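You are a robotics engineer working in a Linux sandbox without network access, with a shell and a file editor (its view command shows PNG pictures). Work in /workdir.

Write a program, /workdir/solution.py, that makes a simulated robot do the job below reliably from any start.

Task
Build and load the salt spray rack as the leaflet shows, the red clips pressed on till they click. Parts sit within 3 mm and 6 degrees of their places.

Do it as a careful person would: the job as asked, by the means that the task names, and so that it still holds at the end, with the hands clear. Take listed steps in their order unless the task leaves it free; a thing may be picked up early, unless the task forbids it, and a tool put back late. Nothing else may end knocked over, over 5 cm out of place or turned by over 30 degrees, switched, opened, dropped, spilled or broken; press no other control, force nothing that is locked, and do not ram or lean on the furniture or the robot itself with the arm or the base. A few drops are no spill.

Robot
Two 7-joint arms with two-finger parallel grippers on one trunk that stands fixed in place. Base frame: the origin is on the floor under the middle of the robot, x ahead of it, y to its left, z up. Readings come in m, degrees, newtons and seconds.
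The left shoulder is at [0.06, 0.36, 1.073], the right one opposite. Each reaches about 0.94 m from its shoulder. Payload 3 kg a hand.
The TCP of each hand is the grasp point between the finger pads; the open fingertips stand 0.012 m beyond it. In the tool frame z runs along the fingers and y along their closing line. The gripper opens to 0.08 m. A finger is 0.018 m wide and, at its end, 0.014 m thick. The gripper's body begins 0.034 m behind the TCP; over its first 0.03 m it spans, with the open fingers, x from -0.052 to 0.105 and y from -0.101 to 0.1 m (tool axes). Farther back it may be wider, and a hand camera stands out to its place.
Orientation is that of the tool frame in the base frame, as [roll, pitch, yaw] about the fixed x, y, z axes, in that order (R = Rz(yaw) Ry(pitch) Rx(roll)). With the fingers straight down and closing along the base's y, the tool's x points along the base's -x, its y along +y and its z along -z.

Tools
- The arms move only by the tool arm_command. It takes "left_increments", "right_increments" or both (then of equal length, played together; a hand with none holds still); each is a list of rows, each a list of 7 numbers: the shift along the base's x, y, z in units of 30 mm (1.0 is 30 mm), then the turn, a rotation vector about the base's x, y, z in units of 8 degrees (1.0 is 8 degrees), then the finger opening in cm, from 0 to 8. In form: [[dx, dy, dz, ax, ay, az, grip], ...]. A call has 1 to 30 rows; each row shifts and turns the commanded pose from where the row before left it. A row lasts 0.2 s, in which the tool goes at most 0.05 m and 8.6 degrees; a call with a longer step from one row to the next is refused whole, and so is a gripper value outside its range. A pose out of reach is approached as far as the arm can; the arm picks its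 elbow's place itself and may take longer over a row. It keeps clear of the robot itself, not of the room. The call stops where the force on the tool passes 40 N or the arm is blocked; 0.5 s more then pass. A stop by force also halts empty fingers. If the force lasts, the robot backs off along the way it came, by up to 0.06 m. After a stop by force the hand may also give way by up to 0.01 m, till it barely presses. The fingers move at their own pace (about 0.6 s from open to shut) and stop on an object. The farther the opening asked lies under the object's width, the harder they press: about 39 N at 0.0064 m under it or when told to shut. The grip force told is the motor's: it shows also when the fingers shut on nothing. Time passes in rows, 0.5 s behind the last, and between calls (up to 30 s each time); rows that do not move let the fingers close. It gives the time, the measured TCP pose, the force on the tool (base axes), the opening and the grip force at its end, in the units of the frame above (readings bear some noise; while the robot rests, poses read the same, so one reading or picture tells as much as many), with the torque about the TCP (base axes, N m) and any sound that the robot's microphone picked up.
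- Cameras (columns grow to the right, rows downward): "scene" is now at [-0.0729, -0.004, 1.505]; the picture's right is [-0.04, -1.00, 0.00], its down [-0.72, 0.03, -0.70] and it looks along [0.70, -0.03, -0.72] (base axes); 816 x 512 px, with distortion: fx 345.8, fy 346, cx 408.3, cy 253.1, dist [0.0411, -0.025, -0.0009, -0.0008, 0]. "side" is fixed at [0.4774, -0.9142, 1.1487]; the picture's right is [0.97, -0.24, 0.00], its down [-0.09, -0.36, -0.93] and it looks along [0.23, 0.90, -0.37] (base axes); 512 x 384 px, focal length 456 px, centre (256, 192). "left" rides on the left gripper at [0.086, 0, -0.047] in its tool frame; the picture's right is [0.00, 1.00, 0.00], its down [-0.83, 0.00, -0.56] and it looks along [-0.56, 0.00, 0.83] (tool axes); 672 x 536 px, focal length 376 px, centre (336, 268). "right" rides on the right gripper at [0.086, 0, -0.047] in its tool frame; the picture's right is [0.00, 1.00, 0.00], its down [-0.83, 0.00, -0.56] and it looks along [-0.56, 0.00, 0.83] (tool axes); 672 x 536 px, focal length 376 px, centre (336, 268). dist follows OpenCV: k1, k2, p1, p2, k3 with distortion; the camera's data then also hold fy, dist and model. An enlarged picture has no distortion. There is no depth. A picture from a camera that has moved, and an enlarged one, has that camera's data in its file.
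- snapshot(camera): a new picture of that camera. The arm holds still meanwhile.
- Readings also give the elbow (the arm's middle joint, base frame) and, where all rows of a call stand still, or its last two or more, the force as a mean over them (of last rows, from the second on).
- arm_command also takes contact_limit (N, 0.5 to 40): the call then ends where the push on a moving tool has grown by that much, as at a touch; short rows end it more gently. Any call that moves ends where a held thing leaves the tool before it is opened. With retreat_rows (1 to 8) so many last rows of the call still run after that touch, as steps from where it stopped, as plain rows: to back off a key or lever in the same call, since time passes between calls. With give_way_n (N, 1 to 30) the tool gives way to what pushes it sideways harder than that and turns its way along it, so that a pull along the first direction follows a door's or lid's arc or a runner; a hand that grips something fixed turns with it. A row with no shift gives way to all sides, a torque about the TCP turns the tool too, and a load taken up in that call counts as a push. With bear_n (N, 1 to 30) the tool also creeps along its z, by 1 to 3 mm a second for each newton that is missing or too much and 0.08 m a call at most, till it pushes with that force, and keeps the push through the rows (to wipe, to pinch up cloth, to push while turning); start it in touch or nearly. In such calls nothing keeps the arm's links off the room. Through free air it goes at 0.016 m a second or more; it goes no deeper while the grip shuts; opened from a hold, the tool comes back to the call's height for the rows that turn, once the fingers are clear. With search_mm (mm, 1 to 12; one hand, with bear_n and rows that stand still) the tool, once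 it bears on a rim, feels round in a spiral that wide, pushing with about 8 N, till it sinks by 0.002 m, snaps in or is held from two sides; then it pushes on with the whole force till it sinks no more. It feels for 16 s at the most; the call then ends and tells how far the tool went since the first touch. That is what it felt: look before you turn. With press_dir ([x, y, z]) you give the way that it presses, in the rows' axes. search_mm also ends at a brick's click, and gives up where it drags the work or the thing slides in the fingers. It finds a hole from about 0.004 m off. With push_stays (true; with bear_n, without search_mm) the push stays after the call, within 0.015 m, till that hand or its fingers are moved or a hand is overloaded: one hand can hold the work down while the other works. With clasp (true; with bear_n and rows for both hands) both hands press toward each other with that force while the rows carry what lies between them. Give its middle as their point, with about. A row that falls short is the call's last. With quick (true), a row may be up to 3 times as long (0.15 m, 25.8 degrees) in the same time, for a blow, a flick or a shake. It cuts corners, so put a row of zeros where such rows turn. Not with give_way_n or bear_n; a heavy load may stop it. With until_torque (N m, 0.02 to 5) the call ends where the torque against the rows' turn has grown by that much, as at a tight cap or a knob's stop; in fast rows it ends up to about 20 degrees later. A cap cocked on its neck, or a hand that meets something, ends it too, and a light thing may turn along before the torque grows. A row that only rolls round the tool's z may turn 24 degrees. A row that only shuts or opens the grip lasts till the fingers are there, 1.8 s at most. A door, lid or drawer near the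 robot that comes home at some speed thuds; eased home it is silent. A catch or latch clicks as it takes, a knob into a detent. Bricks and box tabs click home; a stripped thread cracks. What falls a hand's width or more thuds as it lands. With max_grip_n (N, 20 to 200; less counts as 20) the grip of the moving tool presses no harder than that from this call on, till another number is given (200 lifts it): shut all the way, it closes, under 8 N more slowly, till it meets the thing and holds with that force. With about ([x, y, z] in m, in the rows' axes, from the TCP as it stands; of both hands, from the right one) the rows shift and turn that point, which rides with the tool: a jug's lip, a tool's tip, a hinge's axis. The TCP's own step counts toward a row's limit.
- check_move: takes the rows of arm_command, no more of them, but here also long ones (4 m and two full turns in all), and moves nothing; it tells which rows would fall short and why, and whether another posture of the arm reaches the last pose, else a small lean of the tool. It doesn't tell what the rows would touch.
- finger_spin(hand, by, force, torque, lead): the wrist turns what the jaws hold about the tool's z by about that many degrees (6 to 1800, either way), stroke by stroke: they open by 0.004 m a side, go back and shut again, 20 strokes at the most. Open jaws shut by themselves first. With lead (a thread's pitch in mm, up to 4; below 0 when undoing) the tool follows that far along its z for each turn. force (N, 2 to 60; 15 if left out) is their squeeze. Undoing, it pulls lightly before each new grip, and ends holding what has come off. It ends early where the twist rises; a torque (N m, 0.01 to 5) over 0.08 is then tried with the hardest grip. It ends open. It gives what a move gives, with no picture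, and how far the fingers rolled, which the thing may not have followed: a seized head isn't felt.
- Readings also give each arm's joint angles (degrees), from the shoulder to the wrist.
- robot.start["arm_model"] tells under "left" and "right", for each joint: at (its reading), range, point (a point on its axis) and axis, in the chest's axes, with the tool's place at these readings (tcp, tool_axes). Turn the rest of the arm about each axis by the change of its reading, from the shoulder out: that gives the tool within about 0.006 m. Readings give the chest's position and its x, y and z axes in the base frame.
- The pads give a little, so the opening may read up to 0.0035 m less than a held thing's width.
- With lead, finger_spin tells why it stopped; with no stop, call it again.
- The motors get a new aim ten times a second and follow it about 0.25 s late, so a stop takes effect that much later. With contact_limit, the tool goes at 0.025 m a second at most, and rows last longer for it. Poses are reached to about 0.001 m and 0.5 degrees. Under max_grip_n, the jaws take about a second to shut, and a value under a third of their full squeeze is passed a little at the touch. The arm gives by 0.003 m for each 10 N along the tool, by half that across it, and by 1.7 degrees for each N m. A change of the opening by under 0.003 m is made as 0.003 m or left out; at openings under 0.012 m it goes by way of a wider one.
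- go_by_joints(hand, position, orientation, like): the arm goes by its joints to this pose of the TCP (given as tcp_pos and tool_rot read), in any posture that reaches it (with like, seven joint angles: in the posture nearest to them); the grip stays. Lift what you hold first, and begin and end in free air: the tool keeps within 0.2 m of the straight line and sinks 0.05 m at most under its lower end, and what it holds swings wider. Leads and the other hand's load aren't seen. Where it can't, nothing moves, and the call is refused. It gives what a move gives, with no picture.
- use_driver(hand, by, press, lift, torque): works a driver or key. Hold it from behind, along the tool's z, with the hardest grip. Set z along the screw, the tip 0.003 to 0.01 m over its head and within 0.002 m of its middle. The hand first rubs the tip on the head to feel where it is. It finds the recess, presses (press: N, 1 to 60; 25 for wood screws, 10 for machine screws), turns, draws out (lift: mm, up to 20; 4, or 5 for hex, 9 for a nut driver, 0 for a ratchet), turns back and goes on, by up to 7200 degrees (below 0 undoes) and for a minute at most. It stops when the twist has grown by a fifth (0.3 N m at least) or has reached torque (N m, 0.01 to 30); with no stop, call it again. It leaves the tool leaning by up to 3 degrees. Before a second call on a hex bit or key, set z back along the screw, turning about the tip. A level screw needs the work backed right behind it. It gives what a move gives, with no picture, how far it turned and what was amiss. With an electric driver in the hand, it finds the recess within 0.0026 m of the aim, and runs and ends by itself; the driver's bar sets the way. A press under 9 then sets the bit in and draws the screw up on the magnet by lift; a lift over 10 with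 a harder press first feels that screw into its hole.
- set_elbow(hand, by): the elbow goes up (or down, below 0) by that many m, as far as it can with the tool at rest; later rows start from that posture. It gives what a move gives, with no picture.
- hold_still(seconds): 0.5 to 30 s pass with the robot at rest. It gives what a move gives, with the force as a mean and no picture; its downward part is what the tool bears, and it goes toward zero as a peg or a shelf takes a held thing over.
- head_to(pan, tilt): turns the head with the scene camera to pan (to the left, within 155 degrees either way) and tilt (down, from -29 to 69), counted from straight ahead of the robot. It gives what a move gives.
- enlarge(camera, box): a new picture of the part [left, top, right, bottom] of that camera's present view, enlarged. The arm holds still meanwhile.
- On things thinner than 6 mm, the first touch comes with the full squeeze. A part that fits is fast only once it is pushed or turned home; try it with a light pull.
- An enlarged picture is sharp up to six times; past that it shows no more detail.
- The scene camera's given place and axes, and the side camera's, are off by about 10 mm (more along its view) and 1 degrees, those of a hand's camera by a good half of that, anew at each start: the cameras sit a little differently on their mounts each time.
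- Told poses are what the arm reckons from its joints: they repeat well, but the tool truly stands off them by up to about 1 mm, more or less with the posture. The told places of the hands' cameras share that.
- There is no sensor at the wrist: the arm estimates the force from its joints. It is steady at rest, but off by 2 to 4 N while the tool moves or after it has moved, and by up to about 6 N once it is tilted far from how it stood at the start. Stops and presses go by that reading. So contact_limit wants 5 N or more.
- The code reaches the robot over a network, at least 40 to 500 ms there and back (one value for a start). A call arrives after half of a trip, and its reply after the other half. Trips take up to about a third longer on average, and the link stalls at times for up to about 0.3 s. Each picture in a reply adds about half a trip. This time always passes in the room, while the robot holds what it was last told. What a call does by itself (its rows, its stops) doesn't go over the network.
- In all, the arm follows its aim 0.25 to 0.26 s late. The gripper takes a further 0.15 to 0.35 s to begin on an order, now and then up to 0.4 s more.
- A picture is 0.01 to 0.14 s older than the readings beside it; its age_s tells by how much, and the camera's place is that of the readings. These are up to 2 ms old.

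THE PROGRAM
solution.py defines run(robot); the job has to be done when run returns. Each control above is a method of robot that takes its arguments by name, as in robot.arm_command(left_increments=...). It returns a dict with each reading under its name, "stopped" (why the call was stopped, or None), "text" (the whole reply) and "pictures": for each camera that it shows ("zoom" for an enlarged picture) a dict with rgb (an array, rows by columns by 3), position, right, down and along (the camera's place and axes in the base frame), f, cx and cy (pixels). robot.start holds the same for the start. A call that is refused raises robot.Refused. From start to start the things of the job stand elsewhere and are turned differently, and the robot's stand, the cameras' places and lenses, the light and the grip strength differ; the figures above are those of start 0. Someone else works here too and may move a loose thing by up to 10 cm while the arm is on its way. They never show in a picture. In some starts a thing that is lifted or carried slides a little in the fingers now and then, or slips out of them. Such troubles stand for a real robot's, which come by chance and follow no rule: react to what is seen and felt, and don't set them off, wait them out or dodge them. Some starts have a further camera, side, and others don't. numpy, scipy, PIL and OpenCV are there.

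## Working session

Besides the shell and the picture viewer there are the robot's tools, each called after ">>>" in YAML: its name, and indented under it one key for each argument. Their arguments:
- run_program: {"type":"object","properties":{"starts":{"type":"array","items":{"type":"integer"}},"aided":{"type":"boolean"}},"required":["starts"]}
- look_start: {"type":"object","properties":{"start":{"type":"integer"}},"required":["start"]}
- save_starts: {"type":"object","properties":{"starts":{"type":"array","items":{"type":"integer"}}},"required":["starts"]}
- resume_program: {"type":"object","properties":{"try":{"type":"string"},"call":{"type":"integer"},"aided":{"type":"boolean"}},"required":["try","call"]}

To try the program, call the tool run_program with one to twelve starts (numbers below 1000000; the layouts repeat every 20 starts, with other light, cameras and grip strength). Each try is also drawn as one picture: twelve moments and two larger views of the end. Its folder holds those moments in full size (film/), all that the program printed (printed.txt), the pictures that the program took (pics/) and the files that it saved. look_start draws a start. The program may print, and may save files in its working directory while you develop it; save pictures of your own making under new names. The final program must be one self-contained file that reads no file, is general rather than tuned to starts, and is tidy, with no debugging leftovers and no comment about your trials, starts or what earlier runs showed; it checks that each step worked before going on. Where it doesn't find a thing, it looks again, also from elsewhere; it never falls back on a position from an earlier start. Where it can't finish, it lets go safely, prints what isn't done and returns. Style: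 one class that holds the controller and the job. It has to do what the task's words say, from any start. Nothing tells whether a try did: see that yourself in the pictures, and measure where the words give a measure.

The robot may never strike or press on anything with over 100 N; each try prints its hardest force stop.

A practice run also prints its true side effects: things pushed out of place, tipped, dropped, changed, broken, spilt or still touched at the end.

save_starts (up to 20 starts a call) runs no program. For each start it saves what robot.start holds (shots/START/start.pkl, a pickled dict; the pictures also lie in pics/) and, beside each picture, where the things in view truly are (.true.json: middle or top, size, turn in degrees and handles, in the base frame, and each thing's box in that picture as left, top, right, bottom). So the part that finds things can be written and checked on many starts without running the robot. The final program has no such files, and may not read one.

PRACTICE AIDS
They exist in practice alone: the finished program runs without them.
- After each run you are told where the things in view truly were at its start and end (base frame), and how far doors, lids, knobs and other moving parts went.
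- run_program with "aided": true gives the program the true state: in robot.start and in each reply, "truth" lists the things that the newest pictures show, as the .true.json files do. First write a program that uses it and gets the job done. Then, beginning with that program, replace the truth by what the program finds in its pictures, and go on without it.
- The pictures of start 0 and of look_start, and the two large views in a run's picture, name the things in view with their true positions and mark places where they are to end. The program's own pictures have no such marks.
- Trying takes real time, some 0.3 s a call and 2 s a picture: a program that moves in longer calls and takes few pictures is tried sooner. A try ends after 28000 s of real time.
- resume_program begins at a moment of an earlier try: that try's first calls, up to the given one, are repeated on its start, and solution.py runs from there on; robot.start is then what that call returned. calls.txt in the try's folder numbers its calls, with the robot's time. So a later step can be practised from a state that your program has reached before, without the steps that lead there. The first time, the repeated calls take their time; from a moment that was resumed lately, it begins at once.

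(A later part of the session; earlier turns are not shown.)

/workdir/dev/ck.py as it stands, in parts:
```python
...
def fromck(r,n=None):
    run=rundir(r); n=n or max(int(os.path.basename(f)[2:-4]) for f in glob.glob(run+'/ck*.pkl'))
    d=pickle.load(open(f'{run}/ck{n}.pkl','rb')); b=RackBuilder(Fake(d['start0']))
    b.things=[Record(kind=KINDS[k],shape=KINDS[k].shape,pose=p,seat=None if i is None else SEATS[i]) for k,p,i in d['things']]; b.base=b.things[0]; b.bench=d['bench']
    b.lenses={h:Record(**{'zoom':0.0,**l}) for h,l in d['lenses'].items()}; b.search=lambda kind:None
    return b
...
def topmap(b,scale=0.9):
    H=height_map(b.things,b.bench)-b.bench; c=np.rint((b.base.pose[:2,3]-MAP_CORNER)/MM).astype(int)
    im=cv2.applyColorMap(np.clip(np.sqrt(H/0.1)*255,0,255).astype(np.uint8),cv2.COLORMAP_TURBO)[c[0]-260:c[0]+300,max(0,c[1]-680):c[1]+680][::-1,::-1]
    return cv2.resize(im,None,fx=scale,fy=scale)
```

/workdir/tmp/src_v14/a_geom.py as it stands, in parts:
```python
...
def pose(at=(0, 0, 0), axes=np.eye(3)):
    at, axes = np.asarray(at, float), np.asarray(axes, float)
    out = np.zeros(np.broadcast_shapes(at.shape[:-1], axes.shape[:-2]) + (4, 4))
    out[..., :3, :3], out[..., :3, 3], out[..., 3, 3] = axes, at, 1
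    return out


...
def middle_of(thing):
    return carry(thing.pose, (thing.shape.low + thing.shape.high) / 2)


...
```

>>> run_program:
  starts: [160,161,162,163,169,171,172,173,174,178]

```text
start 160: the program ran to its end; ended at 977 s after 367 calls; force stops 0; side effects: none; picture: runs/041_start160/film.png
truly, at the start (base frame, m): rack cheek middle [0.638, 0.307, 0.785], turned -96.0 degrees; hanger bar middle [0.738, 0.211, 0.764], turned -96.0 degrees; rack cheek middle [0.631, 0.243, 0.785], turned -96.0 degrees; hanger bar middle [0.796, 0.204, 0.764], turned -96.0 degrees; zinc sample bolt middle [0.768, -0.295, 0.774], turned -30.0 degrees; zinc sample bolt middle [0.614, -0.454, 0.748], turned -28.0 degrees; passivated sample bolt middle [0.622, -0.22, 0.774], turned -70.0 degrees; passivated sample bolt middle [0.712, -0.19, 0.766], turned -168.0 degrees; oxide sample bolt middle [0.666, -0.277, 0.774], turned -150.0 degrees; oxide sample bolt middle [0.863, -0.39, 0.766], turned 131.0 degrees; fog collector middle [0.735, -0.24, 0.778], turned -90.0 degrees; fog funnel middle [0.579, -0.4, 0.779], turned 87.0 degrees; reference panel middle [0.735, -0.378, 0.783], turned -90.0 degrees; locking clip middle [0.888, 0.232, 0.748], turned 79.0 degrees; locking clip middle [0.663, 0.131, 0.756], turned -5.0 degrees; frame board middle [0.694, 0.216, 0.751], turned -96.0 degrees
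truly, at the end (base frame, m): rack cheek middle [0.768, 0.035, 0.791], turned -90.0 degrees; hanger bar middle [0.743, -0.051, 0.822], turned -90.0 degrees; rack cheek middle [0.768, -0.135, 0.791], turned -90.0 degrees; hanger bar middle [0.794, -0.051, 0.822], turned -90.0 degrees; zinc sample bolt middle [0.794, -0.001, 0.81], turned -148.0 degrees; zinc sample bolt middle [0.742, -0.001, 0.81], turned 151.0 degrees; passivated sample bolt middle [0.795, -0.051, 0.81], turned -30.0 degrees; passivated sample bolt middle [0.743, -0.051, 0.81], turned -90.0 degrees; oxide sample bolt middle [0.794, -0.101, 0.81], turned 90.0 degrees; oxide sample bolt middle [0.743, -0.101, 0.81], turned -147.0 degrees; fog collector middle [0.68, 0.02, 0.784], turned 46.0 degrees; fog funnel middle [0.68, 0.02, 0.811], turned -30.0 degrees; reference panel middle [0.685, -0.105, 0.79], turned 90.0 degrees; locking clip middle [0.768, -0.135, 0.83], turned -89.0 degrees; locking clip middle [0.768, 0.035, 0.83], turned 90.0 degrees
survey done, missing []
SETBACK #47 the hand was stopped on its way
SETBACK #264 the black bolt did not come up
seated 15 of 15, calls 367, sim 977 s, real 1489 s

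start 161: the program ran to its end; ended at 808 s after 346 calls; force stops 0; side effects: none; picture: runs/041_start161/film.png
truly, at the start (base frame, m): rack cheek middle [0.695, 0.272, 0.785], turned -95.0 degrees; hanger bar middle [0.797, 0.178, 0.764], turned -95.0 degrees; rack cheek middle [0.689, 0.207, 0.785], turned -95.0 degrees; hanger bar middle [0.927, 0.231, 0.746], turned 109.0 degrees; zinc sample bolt middle [0.919, -0.424, 0.766], turned 91.0 degrees; zinc sample bolt middle [0.727, -0.469, 0.774], turned -15.0 degrees; passivated sample bolt middle [0.693, -0.244, 0.766], turned 44.0 degrees; passivated sample bolt middle [0.715, -0.29, 0.774], turned -90.0 degrees; oxide sample bolt middle [0.696, -0.365, 0.774], turned 5.0 degrees; oxide sample bolt middle [0.827, -0.443, 0.774], turned 20.0 degrees; fog collector middle [0.785, -0.29, 0.778], turned -90.0 degrees; fog funnel middle [0.905, -0.347, 0.757], turned -20.0 degrees; reference panel middle [0.785, -0.428, 0.783], turned -90.0 degrees; locking clip middle [0.659, 0.337, 0.748], turned -85.0 degrees; locking clip middle [0.629, 0.004, 0.748], turned 132.0 degrees; frame board middle [0.752, 0.182, 0.751], turned -95.0 degrees
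truly, at the end (base frame, m): rack cheek middle [0.818, -0.015, 0.791], turned -90.0 degrees; hanger bar middle [0.792, -0.101, 0.822], turned -90.0 degrees; rack cheek middle [0.818, -0.185, 0.791], turned -90.0 degrees; hanger bar middle [0.844, -0.101, 0.822], turned -90.0 degrees; zinc sample bolt middle [0.792, -0.051, 0.81], turned 30.0 degrees; zinc sample bolt middle [0.844, -0.05, 0.81], turned 149.0 degrees; passivated sample bolt middle [0.792, -0.101, 0.81], turned 90.0 degrees; passivated sample bolt middle [0.843, -0.101, 0.81], turned 89.0 degrees; oxide sample bolt middle [0.792, -0.151, 0.81], turned -30.0 degrees; oxide sample bolt middle [0.844, -0.151, 0.81], turned 90.0 degrees; fog collector middle [0.73, -0.03, 0.784], turned 45.0 degrees; fog funnel middle [0.73, -0.03, 0.81], turned 15.0 degrees; reference panel middle [0.735, -0.155, 0.79], turned -90.0 degrees; locking clip middle [0.818, -0.185, 0.83], turned -90.0 degrees; locking clip middle [0.818, -0.015, 0.83], turned -90.0 degrees
survey done, missing []
seated 15 of 15, calls 346, sim 808 s, real 1257 s

start 162: the program ran to its end; ended at 848 s after 362 calls; force stops 0; side effects: none; picture: runs/041_start162/film.png
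truly, at the start (base frame, m): rack cheek middle [0.697, 0.305, 0.785], turned -88.0 degrees; hanger bar middle [0.805, 0.254, 0.764], turned -97.0 degrees; rack cheek middle [0.699, 0.24, 0.785], turned -88.0 degrees; hanger bar middle [0.868, 0.226, 0.764], turned -88.0 degrees; zinc sample bolt middle [0.584, -0.323, 0.766], turned 166.0 degrees; zinc sample bolt middle [0.686, -0.45, 0.766], turned -126.0 degrees; passivated sample bolt middle [0.671, -0.172, 0.748], turned 64.0 degrees; passivated sample bolt middle [0.725, -0.208, 0.774], turned 89.0 degrees; oxide sample bolt middle [0.74, -0.313, 0.774], turned -104.0 degrees; oxide sample bolt middle [0.629, -0.297, 0.774], turned 68.0 degrees; fog collector middle [0.785, -0.24, 0.778], turned -90.0 degrees; fog funnel middle [0.919, -0.331, 0.771], turned -154.0 degrees; reference panel middle [0.785, -0.378, 0.783], turned -90.0 degrees; locking clip middle [0.606, 0.198, 0.748], turned -2.0 degrees; locking clip middle [0.62, 0.071, 0.748], turned -39.0 degrees; frame board middle [0.765, 0.222, 0.751], turned -88.0 degrees
truly, at the end (base frame, m): rack cheek middle [0.818, 0.035, 0.791], turned 90.0 degrees; hanger bar middle [0.792, -0.05, 0.822], turned -90.0 degrees; rack cheek middle [0.818, -0.135, 0.791], turned -90.0 degrees; hanger bar middle [0.844, -0.049, 0.822], turned 90.0 degrees; zinc sample bolt middle [0.843, 0.001, 0.81], turned 149.0 degrees; zinc sample bolt middle [0.792, 0.0, 0.81], turned 151.0 degrees; passivated sample bolt middle [0.792, -0.05, 0.81], turned -29.0 degrees; passivated sample bolt middle [0.844, -0.049, 0.81], turned 90.0 degrees; oxide sample bolt middle [0.844, -0.099, 0.81], turned 150.0 degrees; oxide sample bolt middle [0.792, -0.1, 0.81], turned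 30.0 degrees; fog collector middle [0.73, 0.02, 0.784], turned 40.0 degrees; fog funnel middle [0.73, 0.02, 0.811], turned -120.0 degrees; reference panel middle [0.736, -0.105, 0.79], turned -90.0 degrees; locking clip middle [0.818, -0.135, 0.83], turned 90.0 degrees; locking clip middle [0.818, 0.035, 0.83], turned 90.0 degrees
survey done, missing []
SETBACK #53 the cheek did not go in
seated 15 of 15, calls 362, sim 848 s, real 1356 s

start 163: the program ran to its end; ended at 783 s after 342 calls; force stops 0; side effects: none; picture: runs/041_start163/film.png
truly, at the start (base frame, m): rack cheek middle [0.669, 0.388, 0.785], turned -95.0 degrees; hanger bar middle [0.748, 0.299, 0.763], turned -103.0 degrees; rack cheek middle [0.663, 0.323, 0.785], turned -95.0 degrees; hanger bar middle [0.872, 0.346, 0.752], turned 72.0 degrees; zinc sample bolt middle [0.623, -0.307, 0.774], turned -55.0 degrees; zinc sample bolt middle [0.645, -0.385, 0.766], turned -21.0 degrees; passivated sample bolt middle [0.628, -0.212, 0.774], turned 20.0 degrees; passivated sample bolt middle [0.664, -0.153, 0.774], turned 4.0 degrees; oxide sample bolt middle [0.664, -0.251, 0.774], turned -88.0 degrees; oxide sample bolt middle [0.862, -0.279, 0.748], turned -58.0 degrees; fog collector middle [0.732, -0.178, 0.778], turned -88.0 degrees; fog funnel middle [0.824, -0.226, 0.779], turned 31.0 degrees; reference panel middle [0.737, -0.316, 0.783], turned -88.0 degrees; locking clip middle [0.652, 0.264, 0.763], turned -95.0 degrees; locking clip middle [0.599, 0.18, 0.748], turned 81.0 degrees; specimen board middle [0.699, -0.249, 0.756], turned -88.0 degrees
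truly, at the end (base frame, m): rack cheek middle [0.768, 0.085, 0.791], turned -90.0 degrees; hanger bar middle [0.794, 0.0, 0.822], turned -90.0 degrees; rack cheek middle [0.767, -0.085, 0.791], turned 90.0 degrees; hanger bar middle [0.742, -0.001, 0.822], turned -90.0 degrees; zinc sample bolt middle [0.743, 0.049, 0.81], turned 149.0 degrees; zinc sample bolt middle [0.794, 0.05, 0.81], turned 30.0 degrees; passivated sample bolt middle [0.742, -0.001, 0.81], turned -90.0 degrees; passivated sample bolt middle [0.794, 0.0, 0.81], turned 149.0 degrees; oxide sample bolt middle [0.794, -0.05, 0.81], turned -30.0 degrees; oxide sample bolt middle [0.883, 0.002, 0.748], turned -56.0 degrees; fog collector middle [0.732, -0.178, 0.778], turned -88.0 degrees; fog funnel middle [0.694, -0.421, 0.771], turned -120.0 degrees; reference panel middle [0.737, -0.316, 0.783], turned -88.0 degrees; locking clip middle [0.767, -0.085, 0.83], turned 90.0 degrees; locking clip middle [0.768, 0.085, 0.83], turned -90.0 degrees
survey done, missing []
SETBACK #66 the cheek did not go in
SETBACK #77 the cheek did not go in
SETBACK #81 the cheek slid in the fingers
SETBACK #145 the bar did not come up
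SETBACK #330 the hand was stopped on its way
STUCK no black bolt can be found and taken
seated 11 of 15, calls 342, sim 783 s, real 1218 s

start 169: the program ran to its end; ended at 825 s after 342 calls; force stops 0; side effects: none; picture: runs/041_start169/film.png
truly, at the start (base frame, m): rack cheek middle [0.661, 0.305, 0.785], turned -84.0 degrees; hanger bar middle [0.779, 0.232, 0.764], turned -84.0 degrees; rack cheek middle [0.667, 0.24, 0.785], turned -84.0 degrees; hanger bar middle [0.881, 0.242, 0.757], turned 126.0 degrees; zinc sample bolt middle [0.587, -0.292, 0.766], turned -45.0 degrees; zinc sample bolt middle [0.74, -0.369, 0.774], turned 161.0 degrees; passivated sample bolt middle [0.633, -0.178, 0.766], turned 40.0 degrees; passivated sample bolt middle [0.736, -0.254, 0.774], turned -117.0 degrees; oxide sample bolt middle [0.769, -0.304, 0.774], turned 160.0 degrees; oxide sample bolt middle [0.831, -0.37, 0.774], turned -162.0 degrees; fog collector middle [0.785, -0.24, 0.778], turned -90.0 degrees; fog funnel middle [0.946, -0.275, 0.771], turned -79.0 degrees; reference panel middle [0.785, -0.378, 0.783], turned -90.0 degrees; locking clip middle [0.78, 0.366, 0.748], turned 71.0 degrees; locking clip middle [0.631, -0.032, 0.748], turned 160.0 degrees; frame board middle [0.734, 0.227, 0.751], turned -84.0 degrees
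truly, at the end (base frame, m): rack cheek middle [0.818, 0.035, 0.791], turned 90.0 degrees; hanger bar middle [0.844, -0.05, 0.822], turned 90.0 degrees; rack cheek middle [0.817, -0.135, 0.791], turned -90.0 degrees; hanger bar middle [0.791, -0.051, 0.822], turned 90.0 degrees; zinc sample bolt middle [0.843, 0.0, 0.81], turned -31.0 degrees; zinc sample bolt middle [0.791, -0.001, 0.81], turned -151.0 degrees; passivated sample bolt middle [0.844, -0.05, 0.81], turned -150.0 degrees; passivated sample bolt middle [0.791, -0.051, 0.81], turned -90.0 degrees; oxide sample bolt middle [0.844, -0.1, 0.81], turned -151.0 degrees; oxide sample bolt middle [0.79, -0.101, 0.81], turned -30.0 degrees; fog collector middle [0.73, 0.02, 0.784], turned 167.0 degrees; fog funnel middle [0.729, 0.02, 0.811], turned -58.0 degrees; reference panel middle [0.735, -0.105, 0.79], turned -90.0 degrees; locking clip middle [0.818, 0.035, 0.83], turned -90.0 degrees; locking clip middle [0.817, -0.135, 0.83], turned -90.0 degrees
survey done, missing []
seated 15 of 15, calls 342, sim 825 s, real 1226 s

start 171: the program ran to its end; ended at 1117 s after 433 calls; force stops 0; side effects: none; picture: runs/041_start171/film.png
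truly, at the start (base frame, m): rack cheek middle [0.696, 0.449, 0.785], turned -88.0 degrees; hanger bar middle [0.807, 0.405, 0.764], turned 81.0 degrees; rack cheek middle [0.699, 0.384, 0.785], turned -88.0 degrees; hanger bar middle [0.908, 0.423, 0.752], turned 109.0 degrees; zinc sample bolt middle [0.686, -0.3, 0.748], turned -65.0 degrees; zinc sample bolt middle [0.749, -0.301, 0.766], turned 95.0 degrees; passivated sample bolt middle [0.645, -0.018, 0.766], turned 18.0 degrees; passivated sample bolt middle [0.74, -0.043, 0.753], turned -162.0 degrees; oxide sample bolt middle [0.716, -0.134, 0.774], turned -1.0 degrees; oxide sample bolt middle [0.685, -0.181, 0.774], turned -125.0 degrees; fog collector middle [0.785, -0.09, 0.778], turned -90.0 degrees; fog funnel middle [0.868, -0.255, 0.779], turned 1.0 degrees; reference panel middle [0.785, -0.228, 0.783], turned -90.0 degrees; locking clip middle [0.696, 0.324, 0.763], turned -88.0 degrees; locking clip middle [0.624, 0.235, 0.75], turned -106.0 degrees; specimen board middle [0.75, -0.16, 0.756], turned -90.0 degrees
truly, at the end (base frame, m): rack cheek middle [0.818, 0.185, 0.791], turned 90.0 degrees; hanger bar middle [0.844, 0.101, 0.822], turned 90.0 degrees; rack cheek middle [0.817, 0.015, 0.791], turned -90.0 degrees; hanger bar middle [0.792, 0.099, 0.822], turned 90.0 degrees; zinc sample bolt middle [0.843, 0.15, 0.81], turned -89.0 degrees; zinc sample bolt middle [0.791, 0.149, 0.81], turned 90.0 degrees; passivated sample bolt middle [0.843, 0.101, 0.81], turned -149.0 degrees; passivated sample bolt middle [0.792, 0.099, 0.81], turned -90.0 degrees; oxide sample bolt middle [0.844, 0.051, 0.81], turned 30.0 degrees; oxide sample bolt middle [0.792, 0.049, 0.81], turned -150.0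 degrees; fog collector middle [0.729, 0.17, 0.784], turned -121.0 degrees; fog funnel middle [0.729, 0.17, 0.811], turned 51.0 degrees; reference panel middle [0.735, 0.045, 0.79], turned -90.0 degrees; locking clip middle [0.817, 0.015, 0.83], turned 90.0 degrees; locking clip middle [0.818, 0.185, 0.83], turned 90.0 degrees
survey done, missing []
SETBACK #309 the yellow bolt did not go in
SETBACK #318 the yellow bolt did not go in
seated 15 of 15, calls 433, sim 1117 s, real 1708 s

start 172: the program ran to its end; ended at 767 s after 324 calls; force stops 0; side effects: none; picture: runs/041_start172/film.png
truly, at the start (base frame, m): rack cheek middle [0.617, 0.343, 0.785], turned -85.0 degrees; hanger bar middle [0.734, 0.269, 0.764], turned -85.0 degrees; rack cheek middle [0.623, 0.279, 0.785], turned -85.0 degrees; hanger bar middle [0.884, 0.221, 0.746], turned 93.0 degrees; zinc sample bolt middle [0.535, -0.239, 0.746], turned -93.0 degrees; zinc sample bolt middle [0.725, -0.405, 0.766], turned -54.0 degrees; passivated sample bolt middle [0.564, -0.138, 0.766], turned -20.0 degrees; passivated sample bolt middle [0.665, -0.19, 0.774], turned -90.0 degrees; oxide sample bolt middle [0.732, -0.261, 0.774], turned 99.0 degrees; oxide sample bolt middle [0.628, -0.234, 0.774], turned 136.0 degrees; fog collector middle [0.714, -0.169, 0.778], turned 61.0 degrees; fog funnel middle [0.887, -0.217, 0.771], turned 42.0 degrees; reference panel middle [0.735, -0.328, 0.783], turned -90.0 degrees; locking clip middle [0.82, 0.279, 0.756], turned 8.0 degrees; locking clip middle [0.586, -0.062, 0.748], turned 17.0 degrees; specimen board middle [0.7, -0.26, 0.756], turned -90.0 degrees
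truly, at the end (base frame, m): rack cheek middle [0.767, -0.085, 0.791], turned 90.0 degrees; hanger bar middle [0.793, -0.001, 0.822], turned -90.0 degrees; rack cheek middle [0.768, 0.085, 0.791], turned -90.0 degrees; hanger bar middle [0.742, -0.001, 0.822], turned 90.0 degrees; zinc sample bolt middle [0.742, 0.049, 0.81], turned -32.0 degrees; zinc sample bolt middle [0.793, 0.049, 0.81], turned -90.0 degrees; passivated sample bolt middle [0.793, -0.001, 0.81], turned 29.0 degrees; passivated sample bolt middle [0.742, -0.001, 0.81], turned -150.0 degrees; oxide sample bolt middle [0.794, -0.052, 0.81], turned 150.0 degrees; oxide sample bolt middle [0.742, -0.051, 0.81], turned 90.0 degrees; fog collector middle [0.679, 0.07, 0.784], turned 33.0 degrees; fog funnel middle [0.679, 0.07, 0.81], turned 61.0 degrees; reference panel middle [0.685, -0.055, 0.79], turned -90.0 degrees; locking clip middle [0.767, -0.085, 0.83], turned 90.0 degrees; locking clip middle [0.768, 0.085, 0.83], turned -90.0 degrees
survey done, missing []
seated 15 of 15, calls 324, sim 767 s, real 1136 s

start 173: the program ran to its end; ended at 935 s after 388 calls; force stops 0; side effects: none; picture: runs/041_start173/film.png
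truly, at the start (base frame, m): rack cheek middle [0.627, 0.286, 0.785], turned -90.0 degrees; hanger bar middle [0.737, 0.201, 0.764], turned -90.0 degrees; rack cheek middle [0.627, 0.221, 0.785], turned -90.0 degrees; hanger bar middle [0.902, 0.166, 0.746], turned 96.0 degrees; zinc sample bolt middle [0.573, -0.36, 0.774], turned -17.0 degrees; zinc sample bolt middle [0.741, -0.435, 0.766], turned 126.0 degrees; passivated sample bolt middle [0.592, -0.203, 0.774], turned 129.0 degrees; passivated sample bolt middle [0.665, -0.24, 0.774], turned -90.0 degrees; oxide sample bolt middle [0.665, -0.31, 0.774], turned -90.0 degrees; oxide sample bolt middle [0.785, -0.458, 0.748], turned -3.0 degrees; fog collector middle [0.712, -0.242, 0.778], turned -145.0 degrees; fog funnel middle [0.624, -0.471, 0.771], turned -130.0 degrees; reference panel middle [0.735, -0.378, 0.783], turned -90.0 degrees; locking clip middle [0.803, 0.207, 0.756], turned 131.0 degrees; locking clip middle [0.58, 0.027, 0.748], turned -26.0 degrees; specimen board middle [0.7, -0.31, 0.756], turned -90.0 degrees
truly, at the end (base frame, m): rack cheek middle [0.768, 0.035, 0.791], turned 90.0 degrees; hanger bar middle [0.793, -0.05, 0.822], turned -90.0 degrees; rack cheek middle [0.768, -0.135, 0.791], turned -90.0 degrees; hanger bar middle [0.742, -0.05, 0.822], turned 90.0 degrees; zinc sample bolt middle [0.793, 0.0, 0.81], turned 30.0 degrees; zinc sample bolt middle [0.742, 0.0, 0.81], turned -90.0 degrees; passivated sample bolt middle [0.742, -0.051, 0.81], turned 30.0 degrees; passivated sample bolt middle [0.793, -0.05, 0.81], turned 90.0 degrees; oxide sample bolt middle [0.793, -0.1, 0.81], turned 151.0 degrees; oxide sample bolt middle [0.741, -0.1, 0.81], turned 152.0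 degrees; fog collector middle [0.68, 0.02, 0.784], turned 67.0 degrees; fog funnel middle [0.679, 0.02, 0.811], turned 75.0 degrees; reference panel middle [0.685, -0.105, 0.79], turned 90.0 degrees; locking clip middle [0.768, 0.035, 0.83], turned -90.0 degrees; locking clip middle [0.768, -0.135, 0.83], turned 90.0 degrees; specimen board middle [0.697, -0.31, 0.756], turned -91.0 degrees
survey done, missing []
seated 15 of 15, calls 388, sim 935 s, real 1368 s

start 174: the program ran to its end; ended at 1133 s after 412 calls; force stops 0; side effects: none; picture: runs/041_start174/film.png
truly, at the start (base frame, m): rack cheek middle [0.677, 0.426, 0.785], turned -85.0 degrees; hanger bar middle [0.794, 0.351, 0.764], turned -85.0 degrees; rack cheek middle [0.683, 0.362, 0.785], turned -85.0 degrees; hanger bar middle [0.935, 0.327, 0.746], turned 75.0 degrees; zinc sample bolt middle [0.815, -0.273, 0.774], turned 66.0 degrees; zinc sample bolt middle [0.685, -0.311, 0.774], turned -16.0 degrees; passivated sample bolt middle [0.672, -0.149, 0.774], turned -8.0 degrees; passivated sample bolt middle [0.715, -0.14, 0.774], turned -90.0 degrees; oxide sample bolt middle [0.732, -0.244, 0.774], turned 93.0 degrees; oxide sample bolt middle [0.593, -0.081, 0.766], turned -93.0 degrees; fog collector middle [0.761, -0.114, 0.778], turned 2.0 degrees; fog funnel middle [0.893, -0.252, 0.757], turned 176.0 degrees; reference panel middle [0.785, -0.278, 0.783], turned -90.0 degrees; locking clip middle [0.608, 0.275, 0.752], turned -175.0 degrees; locking clip middle [0.635, 0.177, 0.748], turned 91.0 degrees; specimen board middle [0.75, -0.21, 0.756], turned -90.0 degrees
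truly, at the end (base frame, m): rack cheek middle [0.818, -0.035, 0.791], turned 90.0 degrees; hanger bar middle [0.844, 0.049, 0.822], turned 90.0 degrees; rack cheek middle [0.818, 0.135, 0.791], turned 90.0 degrees; hanger bar middle [0.792, 0.049, 0.822], turned 90.0 degrees; zinc sample bolt middle [0.844, 0.1, 0.81], turned -90.0 degrees; zinc sample bolt middle [0.793, 0.099, 0.81], turned 30.0 degrees; passivated sample bolt middle [0.845, 0.05, 0.81], turned -30.0 degrees; passivated sample bolt middle [0.792, 0.049, 0.81], turned -149.0 degrees; oxide sample bolt middle [0.845, -0.001, 0.81], turned 150.0 degrees; oxide sample bolt middle [0.792, -0.002, 0.81], turned 149.0 degrees; fog collector middle [0.73, 0.119, 0.784], turned -6.0 degrees; fog funnel middle [0.73, 0.119, 0.811], turned 169.0 degrees; reference panel middle [0.736, -0.005, 0.79], turned -90.0 degrees; locking clip middle [0.818, 0.135, 0.83], turned 90.0 degrees; locking clip middle [0.818, -0.035, 0.83], turned -90.0 degrees
survey done, missing []
SETBACK #83 the bar slid in the fingers
SETBACK #108 the bar does not lie as was planned for
SETBACK #331 the panel did not come up
SETBACK #349 the panel slid in the fingers
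SETBACK #380 the funnel did not come up
seated 15 of 15, calls 412, sim 1132 s, real 1644 s

start 178: the program ran to its end; ended at 1049 s after 444 calls; force stops 0; side effects: none; picture: runs/041_start178/film.png
truly, at the start (base frame, m): rack cheek middle [0.695, 0.25, 0.785], turned -90.0 degrees; hanger bar middle [0.787, 0.147, 0.764], turned 101.0 degrees; rack cheek middle [0.695, 0.185, 0.785], turned -90.0 degrees; hanger bar middle [0.898, 0.139, 0.751], turned 90.0 degrees; zinc sample bolt middle [0.852, -0.505, 0.766], turned -22.0 degrees; zinc sample bolt middle [0.688, -0.491, 0.766], turned -2.0 degrees; passivated sample bolt middle [0.631, -0.268, 0.774], turned 37.0 degrees; passivated sample bolt middle [0.767, -0.232, 0.759], turned -180.0 degrees; oxide sample bolt middle [0.725, -0.322, 0.774], turned -29.0 degrees; oxide sample bolt middle [0.851, -0.418, 0.774], turned 46.0 degrees; fog collector middle [0.785, -0.29, 0.778], turned -90.0 degrees; fog funnel middle [0.937, -0.308, 0.771], turned 27.0 degrees; reference panel middle [0.785, -0.428, 0.783], turned -90.0 degrees; locking clip middle [0.789, 0.315, 0.748], turned -127.0 degrees; locking clip middle [0.621, 0.065, 0.754], turned 180.0 degrees; frame board middle [0.76, 0.165, 0.751], turned -90.0 degrees
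truly, at the end (base frame, m): rack cheek middle [0.818, -0.015, 0.791], turned 90.0 degrees; hanger bar middle [0.791, -0.101, 0.822], turned 90.0 degrees; rack cheek middle [0.818, -0.185, 0.791], turned -90.0 degrees; hanger bar middle [0.844, -0.101, 0.822], turned -90.0 degrees; zinc sample bolt middle [0.843, -0.05, 0.81], turned -31.0 degrees; zinc sample bolt middle [0.791, -0.051, 0.81], turned 89.0 degrees; passivated sample bolt middle [0.844, -0.1, 0.81], turned -150.0 degrees; passivated sample bolt middle [0.792, -0.1, 0.81], turned 151.0 degrees; oxide sample bolt middle [0.844, -0.151, 0.81], turned -150.0 degrees; oxide sample bolt middle [0.791, -0.15, 0.81], turned -150.0 degrees; fog collector middle [0.729, -0.03, 0.784], turned -124.0 degrees; fog funnel middle [0.729, -0.03, 0.811], turned 49.0 degrees; reference panel middle [0.735, -0.155, 0.79], turned 90.0 degrees; locking clip middle [0.818, -0.015, 0.83], turned 90.0 degrees; locking clip middle [0.818, -0.185, 0.83], turned 90.0 degrees
survey done, missing []
SETBACK #225 the clip is not where it was
SETBACK #366 the fingers met something beside the panel
seated 15 of 15, calls 444, sim 1049 s, real 1495 s
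```

```bash
cd /workdir
tail -32 runs/041_start163/log.txt | sed 's/ j \[[^]]*\]//' | cut -c1-220; cd dev; export OMP_NUM_THREADS=1; cat > t55.py <<'EOF'
from ck import *
import time
b=fromck('041_start163')
for t in b.things:
    if t.seat is None: print(t.kind.name,np.round(middle_of(t),3),np.round(t.pose[2,:3],2), np.round(t.pose[:3,2],2))
cv2.imwrite('/workdir/tmp/a.png',topmap(b))
EOF
python t55.py 2>/dev/null
```

```text
TAKE left black bolt cost 16.5 lean 37 give 0 lift 1.8 open 20 at [0.602 0.002 0.759]
  #321 728s arm_c r n=25  pos [0.4198, -0.4504, 1.0737] F [-0.1, -0.3, 1.0] op 0.0195 gf 0.1 |   
  #322 730s go_by l n=0 {'hand': 'left', 'position': [0.6301, 0.3598, 1.0129], 'orientation': [180.0, 0.0, 120.00000000000001], 'like': [-0.0005065833681112528, 7.224386248968463, 0.00011051136917309426, 118.316473520309
  #323 736s arm_c l n=26  pos [0.601, 0.0023, 0.83] F [-0.9, -0.2, -0.5] op 0.0201 gf 0.1 |   
  #324 738s arm_c l n=5  pos [0.6024, 0.0021, 0.7918] F [-1.1, -3.6, 1.7] op 0.0201 gf 0.0 |   
  #325 look l off [0.4 0.1 0.4] [-0.1 -0.1  0.1]
   confirm black bolt share 0.86 moved [1.8 2.3 0.4] [ 1.2 -0.2  0.2]
  #326 741s arm_c l n=9 {'contact_limit': 7} pos [0.6037, 0.0047, 0.7596] F [0.3, -2.0, 2.7] op 0.0201 gf 0.0 | stopped in row 9 (left hand): the force on the tool changed by as much as was asked; the commanded pose now 
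  #327 742s arm_c l n=1 {'max_grip_n': 200} pos [0.6037, 0.0047, 0.7596] F [0.3, -1.7, 2.5] op 0.0105 gf 34.6 |   
  #328 745s arm_c l n=10  pos [0.604, 0.0047, 0.8096] F [-1.2, -3.4, -2.4] op 0.0105 gf 34.4 |   
  #329 look l off [ 0.4 -0.2  0. ] [-0.1  0.   0. ]
   held black bolt share 0.68 moved [0.  0.1 0.1] [1.5 0.  0.1]
PUT  seat cost 8.3 lean 49 give 0 lift 29.1 open 29 at [ 0.732 -0.045  0.844]
  #330 747s arm_c l n=26  pos [0.7004, -0.0486, 0.8896] F [-0.8, -2.7, 1.8] op 0.0 gf 26.7 | stopped in row 7 (left hand): the held thing left the tool; the commanded pose is now the measured one  
SETBACK #330 the hand was stopped on its way
  #331 749s arm_c l n=5  pos [0.7001, -0.0485, 0.9196] F [0.3, -0.8, -0.6] op 0.0 gf 26.2 |   
CHECKPOINT 331
  #332 754s arm_c l n=23  pos [0.4191, 0.4491, 1.0729] F [0.5, -0.3, -0.1] op 0.0 gf 26.4 |   
  #333 758s go_by r n=0 {'hand': 'right', 'position': [0.6301, -0.36019999999999996, 1.0129], 'orientation': [180.0, 0.0, 120.00000000000001], 'like': [0.0075816141058297135, 7.235070302386383, 0.0004097347720853617, 118
  #334 762s arm_c r n=15  pos [0.6883, -0.0234, 0.95] F [-0.8, -0.1, 2.1] op 0.0801 gf 0.2 |   
  #335 763s arm_c r n=3  pos [0.6888, -0.0236, 0.9441] F [0.1, 0.0, 1.7] op 0.0801 gf 0.1 |   
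  #336 look r off [-0.3 -1.4  0.1] [-0.1 -0.1  0. ]
  #337 768s arm_c r n=20  pos [0.6617, -0.1088, 0.9339] F [-0.2, -0.9, 2.0] op 0.0801 gf 0.1 |   
  #338 look r off [-0.2 -0.6  0.1] [-0.1 -0.1  0.1]
  #339 772s arm_c r n=15  pos [0.7601, -0.0866, 0.9323] F [0.2, -1.8, 0.0] op 0.0801 gf 0.0 |   
  #340 look r off [-0.1 -0.9  0.2] [-0. -0.  0.]
   recheck specimen board share 0.90 moved [-0.2 -0.3  0.2] [-0.   0.1  0. ]
   recheck frame board share 0.66 moved [-0.3 -1.7 -0.5] [-0.   0.1  0.1]
STUCK no black bolt can be found and taken
  #341 781s arm_c r n=30  pos [0.4214, -0.4506, 1.0725] F [0.3, -0.3, 3.0] op 0.0801 gf 0.1 |   
  #342 783s arm_c l n=4  pos [0.4202, 0.4504, 1.0726] F [1.0, -1.5, 0.0] op 0.0 gf 26.4 |   
seated 11 of 15, calls 342, sim 783 s, real 1218 s
base [ 0.739 -0.002  0.757] [ 0. -0.  1.] [-0.  0.  1.]
specimen board [ 0.698 -0.252  0.756] [-0. -0.  1.] [0. 0. 1.]
frame board [0.726 0.297 0.75 ] [ 0. -0.  1.] [-0.  0.  1.]
leaflet [ 1.078 -0.026  0.87 ] [-0. -0.  1.] [0. 0. 1.]
tub [ 1.012 -0.5    0.809] [-0.  0.  1.] [ 0. -0.  1.]
rag [0.899 0.562 0.772] [-0.  0.  1.] [ 0. -0.  1.]
funnel [ 0.692 -0.422  0.772] [ 0. -0.  1.] [-0.  0.  1.]
panel [ 0.736 -0.317  0.782] [-0.01  0.03  1.  ] [ 0.01 -0.03  1.  ]
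collector [ 0.732 -0.18   0.778] [ 0. -0.  1.] [-0.  0.  1.]
```

```bash
cd /workdir; ls; ls dev src tmp | head -150; wc -l src/*.py; cat tmp/cfg.json
```

```text
__pycache__
dev
pics
runs
shots
solution.py
src
start0
tmp
dev:
ba.py
bt.py
build.py
ck.py
cr.py
ed.py
ev.py
ld.py
lg.sh
lib0.py
lint.py
log.txt
m1.py
m2.py
m3.py
m4.py
m5.py
m6.py
m7.py
m8.py
mont.py
off.py
ov.py
ov2.py
ov3.py
ov4.py
p1.py
p2.py
rs.py
s.sh
sm.py
stage1.py
t1.py
t10.py
t11.py
t12.py
t13.py
t14.py
t15.py
t16.py
t17.py
t18.py
t19.py
t2.py
t20.py
t21.py
t22.py
t23.py
t24.py
t25.py
t26.py
t27.py
t28.py
t29.py
t3.py
t30.py
t31.py
t32.py
t33.py
t34.py
t35.py
t36.py
t37.py
t38.py
t39.py
t4.py
t40.py
t41.py
t42.py
t43.py
t44.py
t45.py
t46.py
t47.py
t48.py
t49.py
t5.py
t50.py
t51.py
t52.py
t53.py
t54.py
t55.py
t56.py
t57.py
t58.py
t59.py
t6.py
t60.py
t7.py
t8.py
t9.py
tail_dev.py
tail_survey.py
tr.py
util.py
v1.py
v2.py

src:
a_geom.py
b_shapes.py
c_vision.py
d_arm.py
e_relief.py
f_search.py
g_kinds.py
h_plan.py
k_robot.py
z_run.py

tmp:
a.png
b.png
b0.txt
b1.txt
bw04.txt
bw1.txt
c.png
cfg.json
held_036.pkl
held_040.pkl
m0.png
m1.png
mont.py
o1.txt
o2.txt
p_1.txt
p_12.txt
p_14.txt
p_16.txt
p_18.txt
p_6.txt
p_a.txt
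p_b.txt
pads.pkl
r0.4.txt
r0.txt
sol_016.py
sol_022.py
src_v1
src_v10
src_v11
src_v12
src_v13
src_v14
src_v2
src_v3
src_v4
   206 src/a_geom.py
    98 src/b_shapes.py
   211 src/c_vision.py
    64 src/d_arm.py
    64 src/e_relief.py
   171 src/f_search.py
   121 src/g_kinds.py
   318 src/h_plan.py
   927 src/k_robot.py
    10 src/z_run.py
  2190 total
{}
```

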